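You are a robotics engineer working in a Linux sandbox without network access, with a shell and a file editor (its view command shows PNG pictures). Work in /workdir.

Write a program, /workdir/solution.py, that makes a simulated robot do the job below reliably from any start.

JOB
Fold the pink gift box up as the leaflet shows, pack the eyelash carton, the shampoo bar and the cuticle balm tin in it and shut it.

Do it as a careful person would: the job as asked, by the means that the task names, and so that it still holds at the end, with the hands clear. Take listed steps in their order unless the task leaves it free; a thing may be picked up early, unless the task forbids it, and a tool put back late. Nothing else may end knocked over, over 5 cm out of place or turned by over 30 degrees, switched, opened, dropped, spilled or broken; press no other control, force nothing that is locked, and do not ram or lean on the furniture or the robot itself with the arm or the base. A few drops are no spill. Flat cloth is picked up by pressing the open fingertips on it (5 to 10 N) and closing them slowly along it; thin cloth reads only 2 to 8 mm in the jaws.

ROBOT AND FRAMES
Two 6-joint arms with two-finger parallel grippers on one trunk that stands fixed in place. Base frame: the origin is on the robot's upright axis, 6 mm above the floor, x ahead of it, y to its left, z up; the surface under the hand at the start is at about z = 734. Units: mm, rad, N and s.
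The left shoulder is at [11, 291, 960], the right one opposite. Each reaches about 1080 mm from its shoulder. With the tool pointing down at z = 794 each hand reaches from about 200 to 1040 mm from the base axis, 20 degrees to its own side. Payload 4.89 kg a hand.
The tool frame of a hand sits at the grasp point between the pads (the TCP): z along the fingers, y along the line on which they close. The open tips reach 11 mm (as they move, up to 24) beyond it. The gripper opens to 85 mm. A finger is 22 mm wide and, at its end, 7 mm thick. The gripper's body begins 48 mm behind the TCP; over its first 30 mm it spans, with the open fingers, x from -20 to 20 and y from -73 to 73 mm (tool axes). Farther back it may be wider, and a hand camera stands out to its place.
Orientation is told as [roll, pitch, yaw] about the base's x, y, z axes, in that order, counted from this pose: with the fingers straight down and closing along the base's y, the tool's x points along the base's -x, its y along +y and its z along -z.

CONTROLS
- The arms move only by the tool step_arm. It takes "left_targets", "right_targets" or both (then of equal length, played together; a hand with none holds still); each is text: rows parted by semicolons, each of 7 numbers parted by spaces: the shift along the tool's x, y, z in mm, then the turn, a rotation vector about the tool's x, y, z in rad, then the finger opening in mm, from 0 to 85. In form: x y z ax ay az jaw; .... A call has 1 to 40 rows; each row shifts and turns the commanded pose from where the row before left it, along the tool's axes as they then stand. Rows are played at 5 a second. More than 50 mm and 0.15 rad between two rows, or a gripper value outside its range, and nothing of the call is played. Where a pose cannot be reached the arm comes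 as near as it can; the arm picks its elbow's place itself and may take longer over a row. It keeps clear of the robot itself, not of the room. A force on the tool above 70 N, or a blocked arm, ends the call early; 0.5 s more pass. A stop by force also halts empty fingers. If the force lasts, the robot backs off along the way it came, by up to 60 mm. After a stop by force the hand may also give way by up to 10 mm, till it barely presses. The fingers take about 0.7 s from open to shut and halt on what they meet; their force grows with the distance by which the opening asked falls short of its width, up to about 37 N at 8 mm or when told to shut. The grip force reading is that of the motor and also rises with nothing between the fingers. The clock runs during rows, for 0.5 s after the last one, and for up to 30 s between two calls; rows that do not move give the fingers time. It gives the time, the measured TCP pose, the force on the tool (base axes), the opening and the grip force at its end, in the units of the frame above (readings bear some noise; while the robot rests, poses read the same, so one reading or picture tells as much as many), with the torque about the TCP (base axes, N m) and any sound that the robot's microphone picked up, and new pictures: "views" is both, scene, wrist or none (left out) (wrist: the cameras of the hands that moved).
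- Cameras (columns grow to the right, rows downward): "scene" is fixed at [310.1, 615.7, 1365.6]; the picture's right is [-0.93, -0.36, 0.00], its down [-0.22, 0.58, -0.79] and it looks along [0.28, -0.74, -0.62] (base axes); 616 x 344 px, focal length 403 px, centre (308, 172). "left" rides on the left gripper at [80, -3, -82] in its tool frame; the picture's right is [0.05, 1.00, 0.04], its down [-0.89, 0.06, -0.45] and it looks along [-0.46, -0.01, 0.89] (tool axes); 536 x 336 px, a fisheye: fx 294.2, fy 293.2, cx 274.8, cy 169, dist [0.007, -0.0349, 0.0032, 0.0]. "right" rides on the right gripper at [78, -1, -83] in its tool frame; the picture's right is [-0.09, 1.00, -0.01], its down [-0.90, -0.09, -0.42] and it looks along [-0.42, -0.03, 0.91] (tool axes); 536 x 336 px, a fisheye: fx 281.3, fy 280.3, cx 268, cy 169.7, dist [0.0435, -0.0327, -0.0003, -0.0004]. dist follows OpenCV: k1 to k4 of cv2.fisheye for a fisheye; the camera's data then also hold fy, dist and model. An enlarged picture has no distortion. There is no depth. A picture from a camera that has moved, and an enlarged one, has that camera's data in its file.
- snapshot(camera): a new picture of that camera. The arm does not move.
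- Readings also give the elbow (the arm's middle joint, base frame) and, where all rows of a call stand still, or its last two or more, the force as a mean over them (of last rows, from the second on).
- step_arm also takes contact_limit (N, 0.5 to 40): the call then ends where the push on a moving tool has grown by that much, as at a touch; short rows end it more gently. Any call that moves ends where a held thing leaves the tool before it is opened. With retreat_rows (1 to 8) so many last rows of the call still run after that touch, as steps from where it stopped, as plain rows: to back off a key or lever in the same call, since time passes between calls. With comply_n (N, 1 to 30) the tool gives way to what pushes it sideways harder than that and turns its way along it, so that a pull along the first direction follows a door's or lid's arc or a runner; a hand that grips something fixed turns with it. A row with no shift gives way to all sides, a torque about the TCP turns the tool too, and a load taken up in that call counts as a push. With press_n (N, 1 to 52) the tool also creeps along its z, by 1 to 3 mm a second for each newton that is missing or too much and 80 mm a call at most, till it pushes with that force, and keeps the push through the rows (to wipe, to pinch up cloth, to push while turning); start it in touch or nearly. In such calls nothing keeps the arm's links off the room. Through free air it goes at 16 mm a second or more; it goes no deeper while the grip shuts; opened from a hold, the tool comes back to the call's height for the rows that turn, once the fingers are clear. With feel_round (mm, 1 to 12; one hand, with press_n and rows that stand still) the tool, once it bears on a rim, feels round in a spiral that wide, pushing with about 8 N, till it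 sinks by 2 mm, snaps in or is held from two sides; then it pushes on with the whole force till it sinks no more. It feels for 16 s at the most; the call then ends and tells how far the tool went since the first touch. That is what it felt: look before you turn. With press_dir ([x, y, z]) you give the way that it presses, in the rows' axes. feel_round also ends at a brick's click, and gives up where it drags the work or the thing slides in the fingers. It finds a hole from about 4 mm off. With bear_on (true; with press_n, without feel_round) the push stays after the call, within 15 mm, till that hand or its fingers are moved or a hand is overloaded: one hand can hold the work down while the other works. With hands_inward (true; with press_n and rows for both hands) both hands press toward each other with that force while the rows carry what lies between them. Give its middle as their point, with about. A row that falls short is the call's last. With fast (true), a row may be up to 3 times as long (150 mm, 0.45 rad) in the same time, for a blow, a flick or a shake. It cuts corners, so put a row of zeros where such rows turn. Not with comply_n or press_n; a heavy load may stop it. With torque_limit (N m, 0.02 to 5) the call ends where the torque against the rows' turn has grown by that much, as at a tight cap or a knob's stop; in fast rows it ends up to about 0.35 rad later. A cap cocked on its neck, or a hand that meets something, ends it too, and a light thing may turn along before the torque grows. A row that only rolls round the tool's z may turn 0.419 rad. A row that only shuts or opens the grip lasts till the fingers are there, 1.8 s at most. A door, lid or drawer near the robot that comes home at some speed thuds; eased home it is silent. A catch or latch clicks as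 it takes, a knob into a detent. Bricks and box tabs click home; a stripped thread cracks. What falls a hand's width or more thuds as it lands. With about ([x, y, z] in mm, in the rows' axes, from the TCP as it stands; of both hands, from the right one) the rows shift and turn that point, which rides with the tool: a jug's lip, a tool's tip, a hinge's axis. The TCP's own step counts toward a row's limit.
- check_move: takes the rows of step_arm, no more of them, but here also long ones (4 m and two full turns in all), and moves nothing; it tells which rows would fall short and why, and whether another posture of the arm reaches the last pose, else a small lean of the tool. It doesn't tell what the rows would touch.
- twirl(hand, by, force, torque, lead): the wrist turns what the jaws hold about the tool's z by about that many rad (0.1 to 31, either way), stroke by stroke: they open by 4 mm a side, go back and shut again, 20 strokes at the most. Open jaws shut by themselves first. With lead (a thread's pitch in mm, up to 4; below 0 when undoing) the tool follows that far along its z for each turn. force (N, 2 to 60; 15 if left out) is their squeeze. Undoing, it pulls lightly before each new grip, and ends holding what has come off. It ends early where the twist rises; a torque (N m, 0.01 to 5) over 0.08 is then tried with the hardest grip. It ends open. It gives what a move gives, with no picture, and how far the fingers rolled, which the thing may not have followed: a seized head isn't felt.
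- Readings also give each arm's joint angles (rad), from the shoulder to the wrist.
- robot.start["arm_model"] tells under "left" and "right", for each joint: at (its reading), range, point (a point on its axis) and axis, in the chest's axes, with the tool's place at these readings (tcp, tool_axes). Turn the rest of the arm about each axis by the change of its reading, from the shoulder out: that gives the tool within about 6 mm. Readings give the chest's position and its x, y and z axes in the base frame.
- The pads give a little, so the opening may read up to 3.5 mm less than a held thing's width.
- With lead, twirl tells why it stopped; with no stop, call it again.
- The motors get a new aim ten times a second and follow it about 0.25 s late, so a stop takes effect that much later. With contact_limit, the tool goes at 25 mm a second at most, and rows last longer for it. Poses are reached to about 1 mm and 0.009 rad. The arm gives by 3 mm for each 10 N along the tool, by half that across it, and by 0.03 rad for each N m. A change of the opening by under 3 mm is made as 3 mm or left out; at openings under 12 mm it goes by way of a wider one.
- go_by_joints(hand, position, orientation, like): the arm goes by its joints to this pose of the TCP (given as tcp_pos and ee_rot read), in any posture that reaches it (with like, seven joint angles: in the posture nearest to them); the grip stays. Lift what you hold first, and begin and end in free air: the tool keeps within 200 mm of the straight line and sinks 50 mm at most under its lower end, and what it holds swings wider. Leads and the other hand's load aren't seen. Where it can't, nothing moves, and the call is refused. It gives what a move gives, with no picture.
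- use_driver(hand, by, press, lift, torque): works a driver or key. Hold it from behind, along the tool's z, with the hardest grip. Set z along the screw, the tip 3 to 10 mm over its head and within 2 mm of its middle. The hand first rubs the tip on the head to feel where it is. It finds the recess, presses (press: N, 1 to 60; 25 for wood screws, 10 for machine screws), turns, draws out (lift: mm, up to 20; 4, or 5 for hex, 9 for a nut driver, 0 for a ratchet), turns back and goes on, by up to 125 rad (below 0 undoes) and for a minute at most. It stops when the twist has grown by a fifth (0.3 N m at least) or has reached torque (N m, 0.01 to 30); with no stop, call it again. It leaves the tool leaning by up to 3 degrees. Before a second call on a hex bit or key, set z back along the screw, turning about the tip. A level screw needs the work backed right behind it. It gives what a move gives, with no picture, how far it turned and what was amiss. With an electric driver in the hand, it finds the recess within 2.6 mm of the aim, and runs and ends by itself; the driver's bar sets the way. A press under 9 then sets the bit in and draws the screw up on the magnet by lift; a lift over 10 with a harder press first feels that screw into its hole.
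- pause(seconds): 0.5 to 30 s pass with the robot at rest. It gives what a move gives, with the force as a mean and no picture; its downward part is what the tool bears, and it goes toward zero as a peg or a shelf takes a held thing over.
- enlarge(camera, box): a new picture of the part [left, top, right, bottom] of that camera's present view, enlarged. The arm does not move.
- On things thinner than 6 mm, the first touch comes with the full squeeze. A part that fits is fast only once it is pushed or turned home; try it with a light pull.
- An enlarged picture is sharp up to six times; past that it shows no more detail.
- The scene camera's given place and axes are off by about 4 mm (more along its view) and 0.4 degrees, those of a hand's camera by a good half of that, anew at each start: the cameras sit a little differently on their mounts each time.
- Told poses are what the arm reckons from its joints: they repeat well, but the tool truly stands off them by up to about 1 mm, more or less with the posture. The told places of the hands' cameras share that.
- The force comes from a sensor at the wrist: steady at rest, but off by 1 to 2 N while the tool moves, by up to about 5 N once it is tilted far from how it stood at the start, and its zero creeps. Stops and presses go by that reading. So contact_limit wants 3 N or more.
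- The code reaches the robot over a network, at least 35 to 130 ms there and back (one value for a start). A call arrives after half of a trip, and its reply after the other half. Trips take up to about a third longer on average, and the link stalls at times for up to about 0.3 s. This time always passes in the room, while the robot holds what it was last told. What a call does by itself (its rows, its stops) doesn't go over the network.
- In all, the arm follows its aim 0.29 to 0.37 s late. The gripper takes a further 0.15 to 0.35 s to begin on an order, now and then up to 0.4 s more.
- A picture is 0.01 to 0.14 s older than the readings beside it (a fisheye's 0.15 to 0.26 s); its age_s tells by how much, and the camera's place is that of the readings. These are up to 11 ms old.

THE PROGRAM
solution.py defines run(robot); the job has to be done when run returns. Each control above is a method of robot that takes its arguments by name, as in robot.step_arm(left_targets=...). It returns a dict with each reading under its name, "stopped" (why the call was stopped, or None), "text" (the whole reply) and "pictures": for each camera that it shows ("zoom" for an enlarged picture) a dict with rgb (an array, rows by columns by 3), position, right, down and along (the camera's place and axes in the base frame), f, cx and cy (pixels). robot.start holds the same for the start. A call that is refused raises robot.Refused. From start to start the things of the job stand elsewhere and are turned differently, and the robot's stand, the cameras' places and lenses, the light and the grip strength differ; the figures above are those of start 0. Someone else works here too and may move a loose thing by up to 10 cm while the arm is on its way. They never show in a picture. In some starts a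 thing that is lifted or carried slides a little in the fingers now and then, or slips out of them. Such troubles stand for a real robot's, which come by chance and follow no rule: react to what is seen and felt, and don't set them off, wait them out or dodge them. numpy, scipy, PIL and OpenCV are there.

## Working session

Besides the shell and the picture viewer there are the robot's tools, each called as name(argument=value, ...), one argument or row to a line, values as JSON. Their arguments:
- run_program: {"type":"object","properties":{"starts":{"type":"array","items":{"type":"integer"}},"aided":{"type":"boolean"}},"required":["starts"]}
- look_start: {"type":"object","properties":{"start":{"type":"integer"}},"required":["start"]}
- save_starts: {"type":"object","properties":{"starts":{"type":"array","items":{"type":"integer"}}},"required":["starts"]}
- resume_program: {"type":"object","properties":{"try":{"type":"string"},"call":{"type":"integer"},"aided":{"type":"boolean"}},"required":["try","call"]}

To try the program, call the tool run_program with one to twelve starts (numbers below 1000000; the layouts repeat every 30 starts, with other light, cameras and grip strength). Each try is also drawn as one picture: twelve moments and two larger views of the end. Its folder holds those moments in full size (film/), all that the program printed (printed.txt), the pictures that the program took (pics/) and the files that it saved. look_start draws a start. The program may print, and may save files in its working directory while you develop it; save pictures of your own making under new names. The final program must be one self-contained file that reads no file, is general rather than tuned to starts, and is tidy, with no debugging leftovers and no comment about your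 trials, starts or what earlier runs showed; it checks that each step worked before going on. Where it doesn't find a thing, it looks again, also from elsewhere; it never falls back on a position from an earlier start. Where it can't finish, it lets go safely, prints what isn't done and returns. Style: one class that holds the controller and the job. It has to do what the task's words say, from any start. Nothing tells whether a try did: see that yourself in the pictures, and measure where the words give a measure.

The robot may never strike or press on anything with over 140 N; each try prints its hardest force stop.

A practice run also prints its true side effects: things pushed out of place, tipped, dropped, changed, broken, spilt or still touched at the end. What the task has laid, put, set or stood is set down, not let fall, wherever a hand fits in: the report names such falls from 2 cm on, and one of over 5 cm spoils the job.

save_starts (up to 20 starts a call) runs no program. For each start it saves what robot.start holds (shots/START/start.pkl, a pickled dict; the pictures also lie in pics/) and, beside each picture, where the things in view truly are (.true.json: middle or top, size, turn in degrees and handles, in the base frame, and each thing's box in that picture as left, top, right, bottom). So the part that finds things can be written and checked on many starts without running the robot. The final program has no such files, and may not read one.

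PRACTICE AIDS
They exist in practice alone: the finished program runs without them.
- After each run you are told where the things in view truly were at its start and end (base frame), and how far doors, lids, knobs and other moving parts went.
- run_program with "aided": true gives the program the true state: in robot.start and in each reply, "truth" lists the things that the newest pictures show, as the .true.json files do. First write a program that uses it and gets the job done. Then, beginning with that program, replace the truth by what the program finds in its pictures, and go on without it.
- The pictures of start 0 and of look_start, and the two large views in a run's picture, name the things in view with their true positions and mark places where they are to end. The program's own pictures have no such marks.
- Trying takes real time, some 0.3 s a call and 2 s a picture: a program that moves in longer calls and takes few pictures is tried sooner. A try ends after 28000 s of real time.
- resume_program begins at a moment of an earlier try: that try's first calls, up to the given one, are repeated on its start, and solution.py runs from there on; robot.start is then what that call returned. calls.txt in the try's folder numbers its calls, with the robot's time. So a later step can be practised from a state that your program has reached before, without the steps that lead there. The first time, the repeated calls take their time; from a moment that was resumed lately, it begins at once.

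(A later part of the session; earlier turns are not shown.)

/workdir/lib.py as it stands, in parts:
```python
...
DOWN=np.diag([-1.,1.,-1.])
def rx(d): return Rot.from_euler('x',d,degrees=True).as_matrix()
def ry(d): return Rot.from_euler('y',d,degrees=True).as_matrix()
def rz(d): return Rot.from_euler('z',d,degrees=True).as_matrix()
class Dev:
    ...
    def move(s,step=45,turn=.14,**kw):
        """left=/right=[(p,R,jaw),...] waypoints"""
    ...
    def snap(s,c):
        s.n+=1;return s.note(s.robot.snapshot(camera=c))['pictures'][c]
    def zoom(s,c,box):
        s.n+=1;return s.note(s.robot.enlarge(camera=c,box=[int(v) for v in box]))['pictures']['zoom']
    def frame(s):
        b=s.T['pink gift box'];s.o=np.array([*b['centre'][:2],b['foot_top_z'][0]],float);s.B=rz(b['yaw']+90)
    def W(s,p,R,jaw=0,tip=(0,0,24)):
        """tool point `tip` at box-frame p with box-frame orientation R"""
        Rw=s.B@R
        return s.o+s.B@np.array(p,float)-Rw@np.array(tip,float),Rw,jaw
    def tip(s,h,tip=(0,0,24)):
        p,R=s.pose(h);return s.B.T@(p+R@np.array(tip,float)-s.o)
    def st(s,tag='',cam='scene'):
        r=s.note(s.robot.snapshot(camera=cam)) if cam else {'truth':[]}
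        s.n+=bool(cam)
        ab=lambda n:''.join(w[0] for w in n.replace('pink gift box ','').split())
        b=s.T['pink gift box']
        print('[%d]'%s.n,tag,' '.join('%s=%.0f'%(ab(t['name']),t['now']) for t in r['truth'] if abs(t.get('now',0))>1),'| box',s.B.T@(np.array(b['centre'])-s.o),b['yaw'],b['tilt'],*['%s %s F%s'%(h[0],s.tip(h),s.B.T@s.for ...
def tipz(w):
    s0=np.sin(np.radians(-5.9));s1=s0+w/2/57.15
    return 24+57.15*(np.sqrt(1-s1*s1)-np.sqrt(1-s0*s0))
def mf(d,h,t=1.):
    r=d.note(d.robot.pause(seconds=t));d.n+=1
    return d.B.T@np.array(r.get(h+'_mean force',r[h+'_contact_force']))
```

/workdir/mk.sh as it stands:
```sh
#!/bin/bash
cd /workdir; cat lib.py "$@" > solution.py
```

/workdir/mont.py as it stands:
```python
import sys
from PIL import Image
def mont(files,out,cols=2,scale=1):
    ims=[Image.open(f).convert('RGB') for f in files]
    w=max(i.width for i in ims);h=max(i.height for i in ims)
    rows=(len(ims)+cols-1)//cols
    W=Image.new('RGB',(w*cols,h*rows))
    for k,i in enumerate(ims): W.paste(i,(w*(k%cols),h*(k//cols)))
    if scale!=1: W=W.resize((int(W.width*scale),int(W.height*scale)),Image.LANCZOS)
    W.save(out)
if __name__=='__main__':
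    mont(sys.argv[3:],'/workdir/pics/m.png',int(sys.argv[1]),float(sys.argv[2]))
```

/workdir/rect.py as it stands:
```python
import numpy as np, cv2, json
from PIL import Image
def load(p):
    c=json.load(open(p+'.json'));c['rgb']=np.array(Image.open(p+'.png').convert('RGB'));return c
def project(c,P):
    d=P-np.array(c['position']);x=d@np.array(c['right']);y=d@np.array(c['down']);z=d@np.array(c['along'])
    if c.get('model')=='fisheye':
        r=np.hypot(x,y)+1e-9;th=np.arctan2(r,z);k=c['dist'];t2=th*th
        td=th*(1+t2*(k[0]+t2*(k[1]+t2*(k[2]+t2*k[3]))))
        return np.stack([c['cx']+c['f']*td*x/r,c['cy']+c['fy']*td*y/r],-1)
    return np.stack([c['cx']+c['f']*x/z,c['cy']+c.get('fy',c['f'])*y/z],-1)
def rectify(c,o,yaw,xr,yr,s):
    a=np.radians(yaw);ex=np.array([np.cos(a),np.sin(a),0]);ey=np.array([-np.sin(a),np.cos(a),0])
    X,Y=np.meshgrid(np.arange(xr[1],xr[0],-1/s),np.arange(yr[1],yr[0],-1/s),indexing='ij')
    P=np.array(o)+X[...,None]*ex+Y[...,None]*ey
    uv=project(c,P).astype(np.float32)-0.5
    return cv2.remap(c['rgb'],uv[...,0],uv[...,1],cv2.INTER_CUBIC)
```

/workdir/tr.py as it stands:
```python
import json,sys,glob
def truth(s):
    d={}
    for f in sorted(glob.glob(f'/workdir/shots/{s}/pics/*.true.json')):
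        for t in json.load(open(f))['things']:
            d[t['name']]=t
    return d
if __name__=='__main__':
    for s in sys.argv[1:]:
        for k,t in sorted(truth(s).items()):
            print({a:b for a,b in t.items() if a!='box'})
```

run_program(
  starts=[10],
  aided=true,
)

```text
start 10: the program ran to its end; ended at 69 s after 55 calls; force stops 0; side effects: gift box is still touched; picture: runs/008_start10/film.png
truly, at the start (base frame, mm): pink gift box middle [668.0, 1.0, 742.0], turned -84.0 degrees; eyelash carton middle [547.0, -307.0, 754.0], turned -86.0 degrees; pink gift box inside top [672.0, 2.0, 743.0], turned -84.0 degrees; shampoo bar middle [642.0, -318.0, 756.0], turned -88.0 degrees; cuticle balm tin middle [708.0, -327.0, 756.0], turned 59.0 degrees; gift goods board middle [640.0, -314.0, 744.0], turned 95.0 degrees; pink gift box left wall top middle [653.0, 156.0, 742.0], turned to 0.0 degrees (shut 90.0, open 0.0); pink gift box left inner wall middle [650.0, 189.0, 742.0], turned to 0.0 degrees (shut 90.0, open 0.0); pink gift box left outer wall middle [656.0, 124.0, 742.0], turned to -0.0 degrees (shut 90.0, open 0.0); pink gift box left front ear middle [575.0, 106.0, 742.0], turned to -0.0 degrees (shut 90.0, open 0.0); pink gift box left back ear middle [739.0, 122.0, 742.0], turned to 0.0 degrees (shut 90.0, open 0.0); pink gift box left lid wing middle [823.0, 120.0, 742.0], turned to 0.0 degrees (shut 90.0, open 0.0); pink gift box front wall middle [585.0, -7.0, 742.0], turned to 0.0 degrees (shut 90.0, open 0.0); pink gift box right inner wall middle [686.0, -186.0, 742.0], turned to 0.0 degrees (shut 90.0, open 0.0); pink gift box back wall middle [751.0, 9.0, 742.0], turned to -0.0 degrees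 (shut 90.0, open 0.0); pink gift box right wall top middle [683.0, -154.0, 742.0], turned to 0.0 degrees (shut 90.0, open 0.0)
truly, at the end (base frame, mm): pink gift box middle [670.0, 1.0, 742.0], turned -85.0 degrees; eyelash carton middle [547.0, -307.0, 754.0], turned -86.0 degrees; pink gift box inside top [674.0, 2.0, 743.0], turned -85.0 degrees; shampoo bar middle [642.0, -318.0, 756.0], turned -88.0 degrees; cuticle balm tin middle [708.0, -327.0, 756.0], turned 59.0 degrees; pink gift box back wall middle [753.0, 9.0, 742.0], turned to 0.0 degrees (shut 90.0, open 0.0); pink gift box front wall middle [587.0, -6.0, 742.0], turned to 0.6 degrees (shut 90.0, open 0.0); pink gift box left front ear middle [577.0, 107.0, 742.0], turned to 0.0 degrees (shut 90.0, open 0.0); pink gift box right back ear middle [763.0, -104.0, 742.0], turned to 0.0 degrees (shut 90.0, open 0.0); pink gift box right outer wall middle [682.0, -121.0, 742.0], turned to 0.0 degrees (shut 90.0, open 0.0); pink gift box left back ear middle [741.0, 122.0, 742.0], turned to 0.0 degrees (shut 90.0, open 0.0); pink gift box left outer wall middle [658.0, 124.0, 742.0], turned to 0.0 degrees (shut 90.0, open 0.0); pink gift box lid middle [835.0, 17.0, 742.0], turned to -0.0 degrees (shut 90.0, open 0.0); pink gift box right front ear middle [599.0, -119.0, 742.0], turned to 0.0 degrees (shut 90.0, open 0.0); pink gift box right wall top middle [685.0, -154.0, 742.0], turned to -0.0 degrees (shut 90.0, open 0.0); pink gift box left wall top middle [655.0, 157.0, 742.0], turned to -0.0 degrees (shut 90.0, open 0.0)
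truly, parts that move: pink gift box left wall top turns from 90 (shut) to 0 (open) degrees: 0 at the start, 0 to 0 on the way, -0 at the end; pink gift box left inner wall turns from 90 (shut) to 0 (open) degrees: 0 at the start, 0 to 0 on the way, 0 at the end; pink gift box left outer wall turns from 90 (shut) to 0 (open) degrees: -0 at the start, -0 to -0 on the way, 0 at the end; pink gift box left front ear turns from 90 (shut) to 0 (open) degrees: -0 at the start, -0 to -0 on the way, 0 at the end; pink gift box left back ear turns from 90 (shut) to 0 (open) degrees: 0 at the start, 0 to 0 on the way, 0 at the end; pink gift box left lid wing turns from 90 (shut) to 0 (open) degrees: 0 at the start, 0 to 0 on the way, 0 at the end; pink gift box front wall turns from 90 (shut) to 0 (open) degrees: 0 at the start, 0 to 4.9 on the way, 0.6 at the end; pink gift box right inner wall turns from 90 (shut) to 0 (open) degrees: 0 at the start, 0 to 0 on the way, 0 at the end
  [3] stopped: stopped in row 9 (left hand): the force on the tool changed by as much as was asked; the c
side [-122.08   24.74    0.19]
59.0 [-113.61   25.45    0.76] [-0.55 -0.19  0.23]
58.3 [-112.81   25.36    1.16] [-0.57 -0.04  0.23]
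57.599999999999994 [-112.43   25.21    0.56] [-1.75  0.02  0.77]
56.89999999999999 [-112.26   25.09    0.55] [-3.09  0.43 -0.04]
56.19999999999999 [-111.7    24.73    0.65] [-4.48  0.71  0.51]
2 1.6 [-111.47   25.01    2.25] [-2.98  0.47 -0.8 ]
4 3.3 [-111.18   24.88    3.95] [-2.98  0.76 -1.49]
6 4.4 [-111.11   25.47    6.15] [-1.13  0.37 -0.49]
10 0.9 [-109.74   24.94    9.86] [-0.12  0.    0.  ]
  [28] stopped: stopped in row 9 (left hand): the force on the tool changed by as much as was asked; the c
pad [-122.07   25.31    0.54]
59.0 [-112.65   25.05    0.54] [-1.57  0.41  1.88]
58.3 [-112.26   24.91    0.54] [-1.81  0.42  2.06]
57.599999999999994 [-111.31   25.45    0.34] [-1.28  0.96  2.15]
56.89999999999999 [-111.02   25.28    0.34] [-1.61  0.41  2.12]
56.19999999999999 [-110.53   25.13    0.24] [-1.89  0.48  2.1 ]
55.499999999999986 [-110.17   25.22    0.2 ] [-4.68 -1.18  2.05]
2 1.1 [-110.25   25.24    0.42] [-4.91 -0.98 -0.85]
4 2.9 [-110.3    25.45    2.34] [-4.4   0.69 -1.16]
6 4.9 [-109.89   25.51    4.44] [-4.39  0.78 -1.24]
10 0.6 [-108.79   25.02    9.1 ] [-0.16  0.01 -0.38]
[55] rel  | box [ 1.99 -0.21  2.  ] -85.0 0 l [-77.24  25.25  49.33] F[ 0.28 -0.23 -0.1 ] r [36.46  9.88  4.14] F[-1.19  0.13 18.4 ]
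```

```bash
cd /workdir && cat > e2.py <<'E'
def run(robot):
    np.set_printoptions(precision=2)
    d=Dev(robot);d.frame();W=d.W
    RH=rx(35)@DOWN
    d.move(right=[W([35,10,150],RH),W([35,10,15],RH)],left=[W([-130,60,150],DOWN)])
    Y=25
    for name,RL,J,tp in[('pad',ry(-5)@rz(-90)@DOWN,50,(0,-25,tipz(50)))]:
        L=lambda p,a=0:W(p,ry(a)@RL,J,tp)
        d.move(left=[L([-125,Y,100]),L([-122,Y,12])])
        d.move(left=[L([-122,Y,-5])],step=2,contact_limit=4);print(name,d.tip('left',tp))
        z=d.tip('left',tp)[2]-1
        d.move(right=[W([35,10,-5],RH)])
        def arc(a,r): return L([-54-r*np.cos(np.radians(a)),Y,z+r*np.sin(np.radians(a))])
        for r in np.arange(59,50,-1):
            d.move(left=[arc(0,r)],step=3);f=mf(d,'left');print(r,d.tip('left',tp),f)
            if f[0]<-8:break
        pre=58.4-r
        def arc(a,r=58.4): return L([-54+pre-r*np.cos(np.radians(a))-1.4*np.sin(np.radians(a)),Y,z+r*np.sin(np.radians(a))])
        b0=0
        for a in(3,6,8,10,12,15,20,25,30,45,60):
            d.move(left=[arc(b) for b in range(b0+1,a+1)],step=3);b0=a;d.snap('scene');print(a,d.T['front wall']['now'],d.tip('left',tp),mf(d,'left'),d.last['left_gripper_width'])
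            if a>9 and d.T['front wall']['now']<4:break
        else: break
    def push(a,r=45): return W([-54-r*np.cos(np.radians(a))-11,Y,2+r*np.sin(np.radians(a))],RL)
    d.move(left=[L([-110,Y,50]),L([-110,Y,70])],step=8);d.st('rel')
    if d.T['front wall']['now']<5:return
    RL=rx(-25)@DOWN;Y=50
    d.move(left=[W([-130,Y,70],RL)]*5)
    for a in(90,120,150):
        d.move(left=[W([-130,Y,6],RL)]+[push(b) for b in range(10,a+1,10)],step=10);d.st('a%d'%a)
        d.move(left=[push(b) for b in range(a,9,-10)]+[W([-130,Y,10],RL)],step=10);d.st('rel')
    robot.pause(seconds=20);d.st('later')
E
./mk.sh e2.py
```

```text
(no output)
```

run_program(
  starts=[10],
  aided=true,
)

```text
start 10: the program ran to its end; ended at 50 s after 40 calls; force stops 0; side effects: gift box is still touched; picture: runs/009_start10/film.png
truly, at the start (base frame, mm): pink gift box middle [668.0, 1.0, 742.0], turned -84.0 degrees; eyelash carton middle [547.0, -307.0, 754.0], turned -86.0 degrees; pink gift box inside top [672.0, 2.0, 743.0], turned -84.0 degrees; shampoo bar middle [642.0, -318.0, 756.0], turned -88.0 degrees; cuticle balm tin middle [708.0, -327.0, 756.0], turned 59.0 degrees; gift goods board middle [640.0, -314.0, 744.0], turned 95.0 degrees; pink gift box left wall top middle [653.0, 156.0, 742.0], turned to 0.0 degrees (shut 90.0, open 0.0); pink gift box left inner wall middle [650.0, 189.0, 742.0], turned to 0.0 degrees (shut 90.0, open 0.0); pink gift box left outer wall middle [656.0, 124.0, 742.0], turned to -0.0 degrees (shut 90.0, open 0.0); pink gift box left front ear middle [575.0, 106.0, 742.0], turned to -0.0 degrees (shut 90.0, open 0.0); pink gift box left back ear middle [739.0, 122.0, 742.0], turned to 0.0 degrees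 (shut 90.0, open 0.0); pink gift box left lid wing middle [823.0, 120.0, 742.0], turned to 0.0 degrees (shut 90.0, open 0.0); pink gift box front wall middle [585.0, -7.0, 742.0], turned to 0.0 degrees (shut 90.0, open 0.0); pink gift box right inner wall middle [686.0, -186.0, 742.0], turned to 0.0 degrees (shut 90.0, open 0.0); pink gift box back wall middle [751.0, 9.0, 742.0], turned to -0.0 degrees (shut 90.0, open 0.0); pink gift box right wall top middle [683.0, -154.0, 742.0], turned to 0.0 degrees (shut 90.0, open 0.0)
truly, at the end (base frame, mm): pink gift box middle [670.0, 1.0, 742.0], turned -85.0 degrees; eyelash carton middle [547.0, -307.0, 754.0], turned -86.0 degrees; pink gift box inside top [674.0, 2.0, 743.0], turned -85.0 degrees; shampoo bar middle [642.0, -318.0, 756.0], turned -88.0 degrees; cuticle balm tin middle [708.0, -327.0, 756.0], turned 59.0 degrees; pink gift box back wall middle [754.0, 9.0, 742.0], turned to 0.0 degrees (shut 90.0, open 0.0); pink gift box front wall middle [587.0, -6.0, 742.0], turned to 0.0 degrees (shut 90.0, open 0.0); pink gift box right back ear middle [762.0, -104.0, 742.0], turned to 0.0 degrees (shut 90.0, open 0.0); pink gift box right outer wall middle [682.0, -121.0, 742.0], turned to 0.0 degrees (shut 90.0, open 0.0); pink gift box left back ear middle [742.0, 122.0, 742.0], turned to 0.0 degrees (shut 90.0, open 0.0); pink gift box left front ear middle [578.0, 107.0, 742.0], turned to 0.0 degrees (shut 90.0, open 0.0); pink gift box left outer wall middle [659.0, 124.0, 742.0], turned to 0.0 degrees (shut 90.0, open 0.0); pink gift box lid middle [835.0, 17.0, 742.0], turned to -0.0 degrees (shut 90.0, open 0.0); pink gift box right wall top middle [685.0, -154.0, 742.0], turned to -0.0 degrees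 (shut 90.0, open 0.0); pink gift box right front ear middle [599.0, -119.0, 742.0], turned to 0.0 degrees (shut 90.0, open 0.0); pink gift box left wall top middle [656.0, 157.0, 742.0], turned to -0.0 degrees (shut 90.0, open 0.0)
truly, parts that move: pink gift box left wall top turns from 90 (shut) to 0 (open) degrees: 0 at the start, 0 to 0 on the way, -0 at the end; pink gift box left inner wall turns from 90 (shut) to 0 (open) degrees: 0 at the start, 0 to 0 on the way, 0 at the end; pink gift box left outer wall turns from 90 (shut) to 0 (open) degrees: -0 at the start, -0 to -0 on the way, 0 at the end; pink gift box left front ear turns from 90 (shut) to 0 (open) degrees: -0 at the start, -0 to -0 on the way, 0 at the end; pink gift box left back ear turns from 90 (shut) to 0 (open) degrees: 0 at the start, 0 to 0 on the way, 0 at the end; pink gift box left lid wing turns from 90 (shut) to 0 (open) degrees: 0 at the start, 0 to 0 on the way, 0 at the end; pink gift box front wall turns from 90 (shut) to 0 (open) degrees: 0 at the start, 0 to 9.2 on the way, 0 at the end; pink gift box right inner wall turns from 90 (shut) to 0 (open) degrees: 0 at the start, 0 to 0 on the way, 0 at the end
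  [3] stopped: stopped in row 9 (left hand): the force on the tool changed by as much as was asked; the c
pad [-121.69   25.27    0.82]
59 [-114.09   25.06    1.02] [-0.52 -0.47  1.59]
58 [-113.51   24.95    0.92] [-1.45  0.07  2.05]
57 [-111.94   24.58    0.62] [-1.59  0.27  2.11]
56 [-111.75   24.79    0.67] [-2.51 -1.69  1.92]
55 [-111.41   24.72    0.42] [-4.8   1.02  2.68]
54 [-110.44   24.83    0.36] [-6.32 -0.69  3.15]
53 [-110.05   24.99    0.39] [-7.77 -0.77  3.54]
52 [-109.85   24.97    0.59] [-8.3  -0.83  3.83]
3 1.0 [-109.82   25.04    1.46] [-7.34  1.07 -0.33] 51.2
6 4.1 [-109.29   25.28    4.86] [-6.83  0.76 -1.03] 51.2
8 5.9 [-109.2    25.27    6.46] [-6.88  0.68 -1.4 ] 51.2
10 7.4 [-108.9    25.24    8.26] [-6.55  0.59 -1.55] 51.2
12 9.2 [-108.79   25.36   10.06] [-6.23  0.45 -2.07] 51.2
15 0.0 [-105.44   24.88   15.1 ] [-0.3  -0.3  -0.08] 50.0
[40] rel  | box [ 1.99 -0.21  2.  ] -85.0 0 l [-86.14  24.49  68.79] F[ 0.1  -0.01 -0.3 ] r [36.83  9.61  4.11] F[ 0.28 -0.23 19.6 ]
```

```bash
cd /workdir && cat > e2.py <<'E'
def run(robot):
    d=Dev(robot);d.frame();W=d.W
    RH=rx(35)@DOWN
    S=lambda a:np.sin(np.radians(a));C=lambda a:np.cos(np.radians(a))
    d.move(right=[W([35,10,150],RH),W([35,10,15],RH)],left=[W([-130,60,150],DOWN)])
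    J=50;tp=(0,-25,tipz(50))
    for name,Q,h,R0,Y,F,angles in[('left outer wall',rz(-90),93.2,123.6,-25,4,(3,6,9,12,15,20,25,30)),('front wall',np.eye(3),54,58.4,25,13,(3,6,9,12,15,18,21,25,30,40,50))]:
        RL=Q@ry(-5)@rz(-90)@DOWN
        if h>60: RL=RL@rz(180);tp=(0,25,tipz(50))
        else: tp=(0,-25,tipz(50))
        L=lambda p:W(Q@p,RL,J,tp)
        d.move(left=[L([-h-R0-10,Y,100]),L([-h-R0-10,Y,12])])
        d.move(left=[L([-h-R0-10,Y,-5])],step=2,contact_limit=4);print(name,d.tip('left',tp))
        z=d.tip('left',tp)[2]-1
        d.move(right=[W([35,10,-9],RH)])
        for r in np.arange(R0+4,R0-16,-1):
            d.move(left=[L([-h-r,Y,z])],step=3);f=Q.T@mf(d,'left',.5)
            if f[0]<-F:break
        print(r,d.tip('left',tp),f)
        pre=R0-r
        def arc(a): return L([-h+pre-R0*C(a)-1.4*S(a),Y,z+R0*S(a)])
        b0=0
        for a in angles:
            d.move(left=[arc(b) for b in range(b0+1,a+1)],step=3);b0=a;d.snap('scene');print(a,[d.T[n]['now'] for n in(name,'left wall top','left inner wall')],Q.T@d.tip('left',tp),Q.T@mf(d,'left'))
            if a>9 and d.T[name]['now']<2:break
        d.move(left=[L([-h-R0-10,Y,R0*S(a)]),L([-h-R0-10,Y,100])],step=8);d.st('rel')
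    def push(a,r=45): return W([-54-r*np.cos(np.radians(a))-11,Y,2+r*np.sin(np.radians(a))],RL)
    if d.T['front wall']['now']<5:return
    RL=rx(-25)@DOWN;Y=50
    d.move(left=[W([-130,Y,70],RL)]*5)
    for a in(90,120,150):
        d.move(left=[W([-130,Y,6],RL)]+[push(b) for b in range(10,a+1,10)],step=10);d.st('a%d'%a)
        d.move(left=[push(b) for b in range(a,9,-10)]+[W([-130,Y,10],RL)],step=10);d.st('rel')
    robot.pause(seconds=20);d.st('later')
E
./mk.sh e2.py
```

```text
(no output)
```

run_program(
  starts=[10],
  aided=true,
)

```text
start 10: the program ran to its end; ended at 169 s after 120 calls; force stops 0; side effects: gift box is still touched; picture: runs/010_start10/film.png
truly, at the start (base frame, mm): pink gift box middle [668.0, 1.0, 742.0], turned -84.0 degrees; eyelash carton middle [547.0, -307.0, 754.0], turned -86.0 degrees; pink gift box inside top [672.0, 2.0, 743.0], turned -84.0 degrees; shampoo bar middle [642.0, -318.0, 756.0], turned -88.0 degrees; cuticle balm tin middle [708.0, -327.0, 756.0], turned 59.0 degrees; gift goods board middle [640.0, -314.0, 744.0], turned 95.0 degrees; pink gift box left wall top middle [653.0, 156.0, 742.0], turned to 0.0 degrees (shut 90.0, open 0.0); pink gift box left inner wall middle [650.0, 189.0, 742.0], turned to 0.0 degrees (shut 90.0, open 0.0); pink gift box left outer wall middle [656.0, 124.0, 742.0], turned to -0.0 degrees (shut 90.0, open 0.0); pink gift box left front ear middle [575.0, 106.0, 742.0], turned to -0.0 degrees (shut 90.0, open 0.0); pink gift box left back ear middle [739.0, 122.0, 742.0], turned to 0.0 degrees (shut 90.0, open 0.0); pink gift box left lid wing middle [823.0, 120.0, 742.0], turned to 0.0 degrees (shut 90.0, open 0.0); pink gift box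 front wall middle [585.0, -7.0, 742.0], turned to 0.0 degrees (shut 90.0, open 0.0); pink gift box right inner wall middle [686.0, -186.0, 742.0], turned to 0.0 degrees (shut 90.0, open 0.0); pink gift box back wall middle [751.0, 9.0, 742.0], turned to -0.0 degrees (shut 90.0, open 0.0); pink gift box right wall top middle [683.0, -154.0, 742.0], turned to 0.0 degrees (shut 90.0, open 0.0)
truly, at the end (base frame, mm): pink gift box middle [672.0, 1.0, 742.0], turned -85.0 degrees; eyelash carton middle [547.0, -307.0, 754.0], turned -86.0 degrees; pink gift box inside top [676.0, 2.0, 743.0], turned -85.0 degrees; shampoo bar middle [642.0, -318.0, 756.0], turned -88.0 degrees; cuticle balm tin middle [708.0, -327.0, 756.0], turned 59.0 degrees; pink gift box back wall middle [755.0, 9.0, 742.0], turned to 0.0 degrees (shut 90.0, open 0.0); pink gift box left front ear middle [599.0, 109.0, 769.0], turned to -0.9 degrees (shut 90.0, open 0.0); pink gift box front wall middle [609.0, -4.0, 770.0], turned to 72.1 degrees (shut 90.0, open 0.0); pink gift box right back ear middle [764.0, -104.0, 742.0], turned to 0.0 degrees (shut 90.0, open 0.0); pink gift box right outer wall middle [683.0, -121.0, 742.0], turned to 0.0 degrees (shut 90.0, open 0.0); pink gift box left back ear middle [743.0, 122.0, 742.0], turned to 0.0 degrees (shut 90.0, open 0.0); pink gift box left outer wall middle [661.0, 124.0, 742.0], turned to 0.2 degrees (shut 90.0, open 0.0); pink gift box lid middle [837.0, 17.0, 742.0], turned to -0.0 degrees (shut 90.0, open 0.0); pink gift box right front ear middle [620.0, -118.0, 769.0], turned to -0.9 degrees (shut 90.0, open 0.0); pink gift box right wall top middle [686.0, -154.0, 742.0], turned to 0.0 degrees (shut 90.0, open 0.0); pink gift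 box left wall top middle [658.0, 157.0, 742.0], turned to -0.1 degrees (shut 90.0, open 0.0)
truly, parts that move: pink gift box left wall top turns from 90 (shut) to 0 (open) degrees: 0 at the start, -0.2 to 8.5 on the way, -0.1 at the end; pink gift box left inner wall turns from 90 (shut) to 0 (open) degrees: 0 at the start, -0.2 to 7.9 on the way, -0.2 at the end; pink gift box left outer wall turns from 90 (shut) to 0 (open) degrees: -0 at the start, -0 to 10.4 on the way, 0.2 at the end; pink gift box left front ear turns from 90 (shut) to 0 (open) degrees: -0 at the start, -10.9 to -0 on the way, -0.9 at the end; pink gift box left back ear turns from 90 (shut) to 0 (open) degrees: 0 at the start, 0 to 0 on the way, 0 at the end; pink gift box left lid wing turns from 90 (shut) to 0 (open) degrees: 0 at the start, 0 to 0 on the way, 0 at the end; pink gift box front wall turns from 90 (shut) to 0 (open) degrees: 0 at the start, 0 to 140.7 on the way, 72.1 at the end; pink gift box right inner wall turns from 90 (shut) to 0 (open) degrees: 0 at the start, 0 to 0 on the way, 0 at the end
24.9 226.7   0.5]
123.6 [-24.7 218.8   0.5] [-6.  -0.9  4.3]
3 [0.6, 1.4, 1.3] [-218.3  -24.5    4.9] [-5.8  0.4  0.1]
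6 [1.8, 3.5, 3.3] [-217.8  -24.7   11.4] [-4.5 -1.1 -0. ]
9 [3.4, 4.7, 4.5] [-217.2  -24.7   18.1] [-3.4 -0.1  0.1]
12 [5.6, 5.8, 5.5] [-215.5  -24.8   25.1] [-2.8 -0.9 -0.2]
15 [7.0, 7.3, 6.8] [-213.9  -24.7   30.9] [-2.3 -0.3  0.3]
20 [10.4, 8.5, 7.9] [-210.6  -24.8   41.1] [-1.5  0.1 -0.5]
25 [0.4, -0.2, -0.2] [-206.1  -24.6   51.1] [-0.2  0.2 -0.2]
[37] rel  | box [ 1.  -0.1  2. ] -84.0 0 l [-24.5 202.2  98.7] F[ 0.1 -0.  -0.2] r [35.9 10.2  4.1] F[-6.2 -0.  29.8]
  [39] stopped: stopped in row 8 (left hand): the force on the tool changed by as much as was asked; the c
front wall [-121.6   24.7    0.7]
48.4 [-108.9   25.8    0.2] [-14.5   0.9   5.6]
3 [0.3, -0.2, -0.2] [-107.8   26.     0.7] [-12.6   0.2  -0. ]
6 [3.4, -0.2, -0.2] [-107.5   26.     3.7] [-11.7  -0.7  -0.4]
9 [6.0, -0.2, -0.2] [-107.    26.2    6.7] [-11.    1.9  -1. ]
12 [8.7, -0.2, -0.2] [-106.6   26.1    9.4] [-10.6   1.4  -1.2]
15 [12.0, -0.2, -0.2] [-105.8   25.9   12.7] [-10.   -1.5  -1.6]
18 [14.7, -0.2, -0.2] [-105.3   26.1   15.4] [-10.9   1.7  -1.1]
21 [18.1, -0.2, -0.2] [-104.1   26.2   18.8] [-10.3  -0.4  -1.2]
25 [22.2, -0.2, -0.2] [-102.8   26.3   22.5] [-10.2  -0.7  -0.5]
30 [28.0, -0.2, -0.2] [-100.1   26.2   28. ] [-9.7  1.9  0.5]
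40 [38.1, -0.2, -0.2] [-94.3  26.3  36.8] [-9.3  2.4  2. ]
50 [47.8, -0.2, -0.2] [-87.4  25.8  44.2] [-7.9  0.2  3. ]
[105] rel fw=22 | box [ 4.  -0.4  2. ] -85.0 0 l [-98.   25.8  99.2] F[ 0.4 -0.2 -0.2] r [38.4  9.6  4.2] F[ 2.6 -0.7 30.4]
[108] a90 fw=85 | box [ 4.  -0.4  2. ] -85.0 0 l [-66.8  50.2  46.9] F[-1.7  0.1  1.1] r [38.4  9.6  4.2] F[ 2.3 -0.5 30.6]
[110] rel fw=41 | box [ 4.  -0.4  2. ] -85.0 0 l [-131.2   50.9   10.7] F[ 2.3 -0.5  0. ] r [38.4  9.6  4.2] F[ 2.6 -0.8 30.5]
[112] a120 fw=114 | box [ 4.  -0.4  2. ] -85.0 0 l [-44.2  50.5  43. ] F[-1.5 -1.5  2.7] r [38.3  9.6  4.2] F[ 2.1 -0.2 30.3]
[114] rel fw=57 | box [ 4.  -0.4  2. ] -85.0 0 l [-130.9   52.    10.7] F[ 2.3 -0.2  0.4] r [38.3  9.6  4.2] F[ 2.3 -0.6 30.3]
[116] a150 lfe=-11 fw=141 rfe=-11 | box [ 4.  -0.4  2. ] -85.0 0 l [-28.4  50.9  30.1] F[-5.2  0.3 10. ] r [38.4  9.6  4.2] F[ 3.1 -0.4 30. ]
[118] rel fw=72 | box [ 4.  -0.4  2. ] -85.0 0 l [-131.2   51.6   11.5] F[ 2.3 -0.3  0.4] r [38.3  9.6  4.2] F[ 2.  -0.2 30.7]
[119] later fw=72 | box [ 4.  -0.4  2. ] -85.0 0 l [-131.2   51.6   11.5] F[ 2.3 -0.3  0.4] r [38.3  9.6  4.2] F[ 2.  -0.2 30.7]
```

```bash
cd /workdir
cat > e3.py <<'E'
S=lambda a:np.sin(np.radians(a));C=lambda a:np.cos(np.radians(a))
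def run(robot):
    d=Dev(robot);d.snap('scene');d.frame();W=d.W
    d.move(right=[(d.cmd['right'][0]-[0,0,1],None,0)]);d.st()
    RL=rx(-25)@DOWN;Y=50
    def push(a,r=50): return W([-54-r*np.cos(np.radians(a))-11,Y,2+r*np.sin(np.radians(a))],RL)
    def cyc(a,t):
        d.move(left=[push(b) for b in range(40,a+1,10)],step=10)
        if t: robot.pause(seconds=t)
        d.st('a%d'%a)
        d.move(left=[push(b) for b in range(a,39,-10)],step=10);d.st('rel')
    cyc(140,30);cyc(140,0);cyc(140,0);cyc(150,0);cyc(160,0);cyc(170,0);cyc(180,0);cyc(190,0)
    d.zoom('scene',[260,140,480,280])
    d.zoom('scene',[350,265,440,315])
E
./mk.sh e3.py; tail -3 runs/010_start10/calls.txt
```

```text
118 148.4 s snapshot
119 169.0 s pause
120 169.1 s snapshot
```

resume_program(
  try="010_start10",
  call=118,
  aided=true,
)

```text
start 10: the program ran to its end; ended at 235 s after 38 calls; force stops 0; side effects: gift box is still touched; picture: runs/011_start10/film.png
truly, at the start (base frame, mm): pink gift box middle [668.0, 1.0, 742.0], turned -84.0 degrees; eyelash carton middle [547.0, -307.0, 754.0], turned -86.0 degrees; pink gift box inside top [672.0, 2.0, 743.0], turned -84.0 degrees; shampoo bar middle [642.0, -318.0, 756.0], turned -88.0 degrees; cuticle balm tin middle [708.0, -327.0, 756.0], turned 59.0 degrees; gift goods board middle [640.0, -314.0, 744.0], turned 95.0 degrees; pink gift box left wall top middle [653.0, 156.0, 742.0], turned to 0.0 degrees (shut 90.0, open 0.0); pink gift box left inner wall middle [650.0, 189.0, 742.0], turned to 0.0 degrees (shut 90.0, open 0.0); pink gift box left outer wall middle [656.0, 124.0, 742.0], turned to -0.0 degrees (shut 90.0, open 0.0); pink gift box left front ear middle [575.0, 106.0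, 742.0], turned to -0.0 degrees (shut 90.0, open 0.0); pink gift box left back ear middle [739.0, 122.0, 742.0], turned to 0.0 degrees (shut 90.0, open 0.0); pink gift box left lid wing middle [823.0, 120.0, 742.0], turned to 0.0 degrees (shut 90.0, open 0.0); pink gift box front wall middle [585.0, -7.0, 742.0], turned to 0.0 degrees (shut 90.0, open 0.0); pink gift box right inner wall middle [686.0, -186.0, 742.0], turned to 0.0 degrees (shut 90.0, open 0.0); pink gift box back wall middle [751.0, 9.0, 742.0], turned to -0.0 degrees (shut 90.0, open 0.0); pink gift box right wall top middle [683.0, -154.0, 742.0], turned to 0.0 degrees (shut 90.0, open 0.0)
truly, at the end (base frame, mm): pink gift box middle [672.0, 1.0, 742.0], turned -85.0 degrees; eyelash carton middle [547.0, -307.0, 754.0], turned -86.0 degrees; pink gift box inside top [676.0, 2.0, 743.0], turned -85.0 degrees; shampoo bar middle [642.0, -318.0, 756.0], turned -88.0 degrees; cuticle balm tin middle [708.0, -327.0, 756.0], turned 59.0 degrees; pink gift box back wall middle [756.0, 9.0, 742.0], turned to 0.0 degrees (shut 90.0, open 0.0); pink gift box left front ear middle [597.0, 105.0, 771.0], turned to -35.3 degrees (shut 90.0, open 0.0); pink gift box front wall middle [621.0, -3.0, 771.0], turned to 94.5 degrees (shut 90.0, open 0.0); pink gift box right back ear middle [764.0, -104.0, 742.0], turned to 0.0 degrees (shut 90.0, open 0.0); pink gift box right outer wall middle [683.0, -121.0, 742.0], turned to 0.0 degrees (shut 90.0, open 0.0); pink gift box left back ear middle [744.0, 122.0, 742.0], turned to 0.0 degrees (shut 90.0, open 0.0); pink gift box left outer wall middle [661.0, 124.0, 742.0], turned to 0.2 degrees (shut 90.0, open 0.0); pink gift box lid middle [837.0, 16.0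, 742.0], turned to -0.0 degrees (shut 90.0, open 0.0); pink gift box right front ear middle [615.0, -112.0, 771.0], turned to -40.9 degrees (shut 90.0, open 0.0); pink gift box left wall top middle [658.0, 157.0, 742.0], turned to -0.1 degrees (shut 90.0, open 0.0); pink gift box right wall top middle [686.0, -154.0, 742.0], turned to 0.0 degrees (shut 90.0, open 0.0)
truly, parts that move: pink gift box left wall top turns from 90 (shut) to 0 (open) degrees: 0 at the start, -0.2 to 8.5 on the way, -0.1 at the end; pink gift box left inner wall turns from 90 (shut) to 0 (open) degrees: 0 at the start, -0.2 to 7.9 on the way, -0.2 at the end; pink gift box left outer wall turns from 90 (shut) to 0 (open) degrees: -0 at the start, -0 to 10.4 on the way, 0.2 at the end; pink gift box left front ear turns from 90 (shut) to 0 (open) degrees: -0 at the start, -65.2 to -0 on the way, -35.3 at the end; pink gift box left back ear turns from 90 (shut) to 0 (open) degrees: 0 at the start, 0 to 0 on the way, 0 at the end; pink gift box left lid wing turns from 90 (shut) to 0 (open) degrees: 0 at the start, 0 to 0 on the way, 0 at the end; pink gift box front wall turns from 90 (shut) to 0 (open) degrees: 0 at the start, 0 to 160.8 on the way, 94.5 at the end; pink gift box right inner wall turns from 90 (shut) to 0 (open) degrees: 0 at the start, 0 to 0 on the way, 0 at the end
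[3]  fw=72 | box [0. 0. 2.] -85.0 0 l [-135.9   49.8   11.3] F[ 2.3 -0.3  0.3] r [34.3 10.5  4.2] F[ 2.4 -0.6 31.6]
[5] a140 lfe=-12 fw=140 rfe=-12 | box [0. 0. 2.] -85.0 0 l [-28.9  49.9  35.5] F[-7.2 -0.2  4.6] r [34.3 10.5  4.2] F[ 3.3 -0.3 30.5]
[7] rel fw=83 | box [0. 0. 2.] -85.0 0 l [-103.3   49.9   34.5] F[ 2.1 -0.3  0.8] r [34.3 10.4  4.2] F[ 2.6 -0.1 31.7]
[9] a140 lfe=-9 fw=140 rfe=-9 | box [0. 0. 2.] -85.0 0 l [-28.6  50.3  35.4] F[-5.3  1.2  5.2] r [34.3 10.4  4.2] F[ 3.1 -0.3 30.5]
[11] rel fw=83 | box [0. 0. 2.] -85.0 0 l [-103.2   50.5   34. ] F[ 2.5 -0.5  0.1] r [34.3 10.4  4.2] F[ 2.3 -0.7 31.5]
[13] a140 lfe=-9 fw=140 rfe=-9 | box [0. 0. 2.] -85.0 0 l [-28.7  50.2  35.6] F[-6. -1.  5.] r [34.3 10.4  4.2] F[ 3.  -0.2 30.9]
[15] rel fw=83 | box [0. 0. 2.] -85.0 0 l [-103.1   49.9   34.4] F[ 2.3 -0.2  0.8] r [34.3 10.4  4.2] F[ 2.6 -0.4 31.4]
[17] a150 lfe=-22 fw=146 rfe=-22 | box [0. 0. 2.] -85.0 0 l [-25.3  50.   31.4] F[-12.   -0.4  12.4] r [34.3 10.4  4.2] F[ 3.4 -0.5 30.8]
[19] rel lfe=-10 fw=85 rfe=-10 | box [0. 0. 2.] -85.0 0 l [-103.4   50.4   33.9] F[ 2.2 -0.1  0.7] r [34.3 10.4  4.2] F[ 2.1 -0.8 31.4]
[21] a160 lfe=-46 fw=153 rfe=-46 | box [0. 0. 2.] -85.0 0 l [-21.6  49.1  26.9] F[-14.3  -0.7  19. ] r [34.2 10.4  4.2] F[ 3.9 -0.  30.4]
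[23] rel lfe=-30 fw=88 rfe=-30 | box [0. 0. 2.] -85.0 0 l [-102.7   49.8   34. ] F[ 1.7 -0.   1. ] r [34.3 10.4  4.2] F[ 2.2 -0.6 31.9]
[25] a170 lfe=-64 fw=159 rfe=-72 | box [0. 0. 2.] -85.0 0 l [-18.9  50.   21. ] F[-15.7   1.6  27.1] r [34.2 10.5  4.2] F[ 4.4  0.  29.5]
[27] rel lfe=-32 fw=91 rfe=-35 | box [0. 0. 2.] -85.0 0 l [-103.2   49.8   34.4] F[2.2 0.2 0.4] r [34.3 10.4  4.2] F[ 2.2 -0.4 31.5]
[29] a180 lfe=-64 fw=160 rfe=-75 | box [0. 0. 2.] -85.0 0 l [-18.   49.8  20.4] F[-19.4   0.6  45.7] r [34.3 10.5  4.2] F[ 6.  -0.2 29. ]
[31] rel lfe=-34 fw=93 rfe=-38 | box [0. 0. 2.] -85.0 0 l [-103.3   50.3   33.9] F[ 2.  -0.5  0.9] r [34.3 10.4  4.2] F[ 2.2 -0.8 31.5]
[33] a190 lfe=-65 fw=161 rfe=-77 | box [0. 0. 2.] -85.0 0 l [-17.3  49.3  19.6] F[-17.2  -1.4  62.4] r [34.3 10.4  4.2] F[ 6.4 -0.1 28.2]
[35] rel lfe=-35 fw=94 rfe=-41 | box [0. 0. 2.] -85.0 0 l [-103.3   49.9   33.7] F[ 2.1 -0.4  0.5] r [34.3 10.4  4.2] F[ 2.1 -0.5 31.5]
```

```bash
cd /workdir && cat > e3.py <<'E'
S=lambda a:np.sin(np.radians(a));C=lambda a:np.cos(np.radians(a))
def run(robot):
    d=Dev(robot);d.snap('scene');d.frame();W=d.W
    d.move(right=[(d.cmd['right'][0]-[0,0,1],None,0)]);d.st()
    RL=rx(-25)@DOWN;Y=50
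    def push(a,r=50): return W([-54-r*np.cos(np.radians(a))-11,Y,2+r*np.sin(np.radians(a))],RL)
    def cyc(a,t):
        d.move(left=[push(b) for b in range(40,a+1,10)],step=10)
        while t>0: robot.pause(seconds=min(t,30));t-=30
        d.st('a%d'%a)
        d.move(left=[push(b) for b in range(a,39,-10)],step=10);d.st('rel %s'%d.last['clock'])
    for t in(0,3,6,12,24,48,96): cyc(130,t)
    robot.pause(seconds=30);d.st();robot.pause(seconds=30);d.st()
    d.zoom('scene',[260,140,480,280])
    d.zoom('scene',[350,265,440,315])
E
./mk.sh e3.py
```

```text
(no output)
```

resume_program(
  try="010_start10",
  call=110,
  aided=true,
)

```text
start 10: the program ran to its end; ended at 430 s after 47 calls; force stops 0; side effects: gift box is still touched; picture: runs/012_start10/film.png
truly, at the start (base frame, mm): pink gift box middle [668.0, 1.0, 742.0], turned -84.0 degrees; eyelash carton middle [547.0, -307.0, 754.0], turned -86.0 degrees; pink gift box inside top [672.0, 2.0, 743.0], turned -84.0 degrees; shampoo bar middle [642.0, -318.0, 756.0], turned -88.0 degrees; cuticle balm tin middle [708.0, -327.0, 756.0], turned 59.0 degrees; gift goods board middle [640.0, -314.0, 744.0], turned 95.0 degrees; pink gift box left wall top middle [653.0, 156.0, 742.0], turned to 0.0 degrees (shut 90.0, open 0.0); pink gift box left inner wall middle [650.0, 189.0, 742.0], turned to 0.0 degrees (shut 90.0, open 0.0); pink gift box left outer wall middle [656.0, 124.0, 742.0], turned to -0.0 degrees (shut 90.0, open 0.0); pink gift box left front ear middle [575.0, 106.0, 742.0], turned to -0.0 degrees (shut 90.0, open 0.0); pink gift box left back ear middle [739.0, 122.0, 742.0], turned to 0.0 degrees (shut 90.0, open 0.0); pink gift box left lid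 wing middle [823.0, 120.0, 742.0], turned to 0.0 degrees (shut 90.0, open 0.0); pink gift box front wall middle [585.0, -7.0, 742.0], turned to 0.0 degrees (shut 90.0, open 0.0); pink gift box right inner wall middle [686.0, -186.0, 742.0], turned to 0.0 degrees (shut 90.0, open 0.0); pink gift box back wall middle [751.0, 9.0, 742.0], turned to -0.0 degrees (shut 90.0, open 0.0); pink gift box right wall top middle [683.0, -154.0, 742.0], turned to 0.0 degrees (shut 90.0, open 0.0)
truly, at the end (base frame, mm): pink gift box middle [672.0, 1.0, 742.0], turned -85.0 degrees; eyelash carton middle [547.0, -307.0, 754.0], turned -86.0 degrees; pink gift box inside top [676.0, 2.0, 743.0], turned -85.0 degrees; shampoo bar middle [642.0, -318.0, 756.0], turned -88.0 degrees; cuticle balm tin middle [708.0, -327.0, 756.0], turned 59.0 degrees; pink gift box back wall middle [755.0, 9.0, 742.0], turned to 0.0 degrees (shut 90.0, open 0.0); pink gift box left front ear middle [602.0, 109.0, 769.0], turned to -0.1 degrees (shut 90.0, open 0.0); pink gift box front wall middle [612.0, -4.0, 771.0], turned to 78.4 degrees (shut 90.0, open 0.0); pink gift box right back ear middle [764.0, -104.0, 742.0], turned to 0.0 degrees (shut 90.0, open 0.0); pink gift box right outer wall middle [683.0, -121.0, 742.0], turned to 0.0 degrees (shut 90.0, open 0.0); pink gift box left back ear middle [744.0, 122.0, 742.0], turned to 0.0 degrees (shut 90.0, open 0.0); pink gift box left outer wall middle [661.0, 124.0, 742.0], turned to 0.2 degrees (shut 90.0, open 0.0); pink gift box lid middle [837.0, 16.0, 742.0], turned to -0.0 degrees (shut 90.0, open 0.0); pink gift box right front ear middle [623.0, -117.0, 769.0], turned to 0.0 degrees (shut 90.0, open 0.0); pink gift box left wall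 top middle [658.0, 157.0, 742.0], turned to -0.1 degrees (shut 90.0, open 0.0); pink gift box right wall top middle [686.0, -154.0, 742.0], turned to -0.0 degrees (shut 90.0, open 0.0)
truly, parts that move: pink gift box left wall top turns from 90 (shut) to 0 (open) degrees: 0 at the start, -0.2 to 8.5 on the way, -0.1 at the end; pink gift box left inner wall turns from 90 (shut) to 0 (open) degrees: 0 at the start, -0.2 to 7.9 on the way, -0.2 at the end; pink gift box left outer wall turns from 90 (shut) to 0 (open) degrees: -0 at the start, -0 to 10.4 on the way, 0.2 at the end; pink gift box left front ear turns from 90 (shut) to 0 (open) degrees: -0 at the start, -0.1 to -0 on the way, -0.1 at the end; pink gift box left back ear turns from 90 (shut) to 0 (open) degrees: 0 at the start, 0 to 0 on the way, 0 at the end; pink gift box left lid wing turns from 90 (shut) to 0 (open) degrees: 0 at the start, 0 to 0 on the way, 0 at the end; pink gift box front wall turns from 90 (shut) to 0 (open) degrees: 0 at the start, 0 to 132.4 on the way, 78.4 at the end; pink gift box right inner wall turns from 90 (shut) to 0 (open) degrees: 0 at the start, 0 to 0 on the way, 0 at the end
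[3]  fw=41 | box [0. 0. 2.] -85.0 0 l [-136.    49.    10.5] F[ 2.3 -0.4  0. ] r [34.3 10.5  4.2] F[ 2.5 -0.4 31.3]
[5] a130 fw=132 | box [0. 0. 2.] -85.0 0 l [-33.8  49.9  40.8] F[-2.4 -0.5  1. ] r [34.3 10.5  4.2] F[ 2.6 -0.1 31.1]
[7] rel 139.6 fw=67 | box [0. 0. 2.] -85.0 0 l [-103.2   49.7   34.3] F[2.5 0.1 0.8] r [34.3 10.5  4.2] F[ 2.7 -0.6 31.7]
[9] a130 fw=132 | box [0. 0. 2.] -85.0 0 l [-33.2  50.1  40.1] F[-1.9 -1.2  1.3] r [34.3 10.5  4.2] F[ 2.5 -0.4 31.6]
[11] rel 148.8 fw=76 | box [0. 0. 2.] -85.0 0 l [-103.1   50.3   34.2] F[ 1.9 -0.1  0.9] r [34.3 10.5  4.2] F[ 2.3 -0.4 31.2]
[13] a130 fw=132 | box [0. 0. 2.] -85.0 0 l [-33.3  50.5  40.1] F[-1.5 -0.7  1.3] r [34.3 10.5  4.2] F[ 1.7 -0.2 32. ]
[15] rel 160.9 fw=78 | box [0. 0. 2.] -85.0 0 l [-103.1   49.9   34.5] F[ 1.6 -0.3  0.6] r [34.3 10.5  4.2] F[ 2.  -0.6 31.5]
[17] a130 fw=132 | box [0. 0. 2.] -85.0 0 l [-33.4  50.5  40.4] F[-1.4 -0.7  1.1] r [34.2 10.6  4.2] F[ 1.9 -0.3 31.8]
[19] rel 179.2 fw=78 | box [0. 0. 2.] -85.0 0 l [-103.4   50.    34.7] F[ 2.2 -0.4  0.5] r [34.2 10.6  4.2] F[ 2.1 -1.  31.5]
[21] a130 fw=132 | box [0. 0. 2.] -85.0 0 l [-33.6  50.3  40.5] F[-1.3 -1.5  1.8] r [34.2 10.6  4.2] F[ 1.9 -0.9 31.4]
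[23] rel 209.3 fw=78 | box [0. 0. 2.] -85.0 0 l [-103.3   50.5   34.6] F[2.2 0.2 0.8] r [34.2 10.6  4.2] F[ 1.9 -0.5 31.5]
[25] a130 fw=132 | box [0. 0. 2.] -85.0 0 l [-33.6  50.3  40.7] F[-1.3 -1.7  1.8] r [34.1 10.6  4.2] F[ 1.9 -0.1 31.4]
[27] rel 264.1 fw=78 | box [0. 0. 2.] -85.0 0 l [-103.6   50.    34.4] F[ 2.8 -0.1  0.3] r [34.1 10.6  4.2] F[ 1.4 -0.1 32. ]
[29] a130 fw=132 | box [0. 0. 2.] -85.0 0 l [-33.4  50.3  40.3] F[-1.5 -0.2  1.2] r [34.  10.6  4.2] F[ 1.8 -0.5 31.4]
[31] rel 368.1 fw=78 | box [0. 0. 2.] -85.0 0 l [-103.4   49.9   34.8] F[ 2.1 -0.2  0.6] r [34.  10.5  4.2] F[ 1.4 -1.  31.8]
[32]  fw=78 | box [0. 0. 2.] -85.0 0 l [-103.4   49.9   34.8] F[ 2.1 -0.2  0.6] r [34.  10.5  4.2] F[ 1.4 -1.  31.8]
[33]  fw=78 | box [0. 0. 2.] -85.0 0 l [-103.4   49.9   34.8] F[ 2.1 -0.2  0.6] r [34.  10.5  4.2] F[ 1.4 -1.  31.8]
```

```bash
cd /workdir; python3 mont.py 2 1 runs/012_start10/pics/*zoom.png
```

```text
(no output)
```

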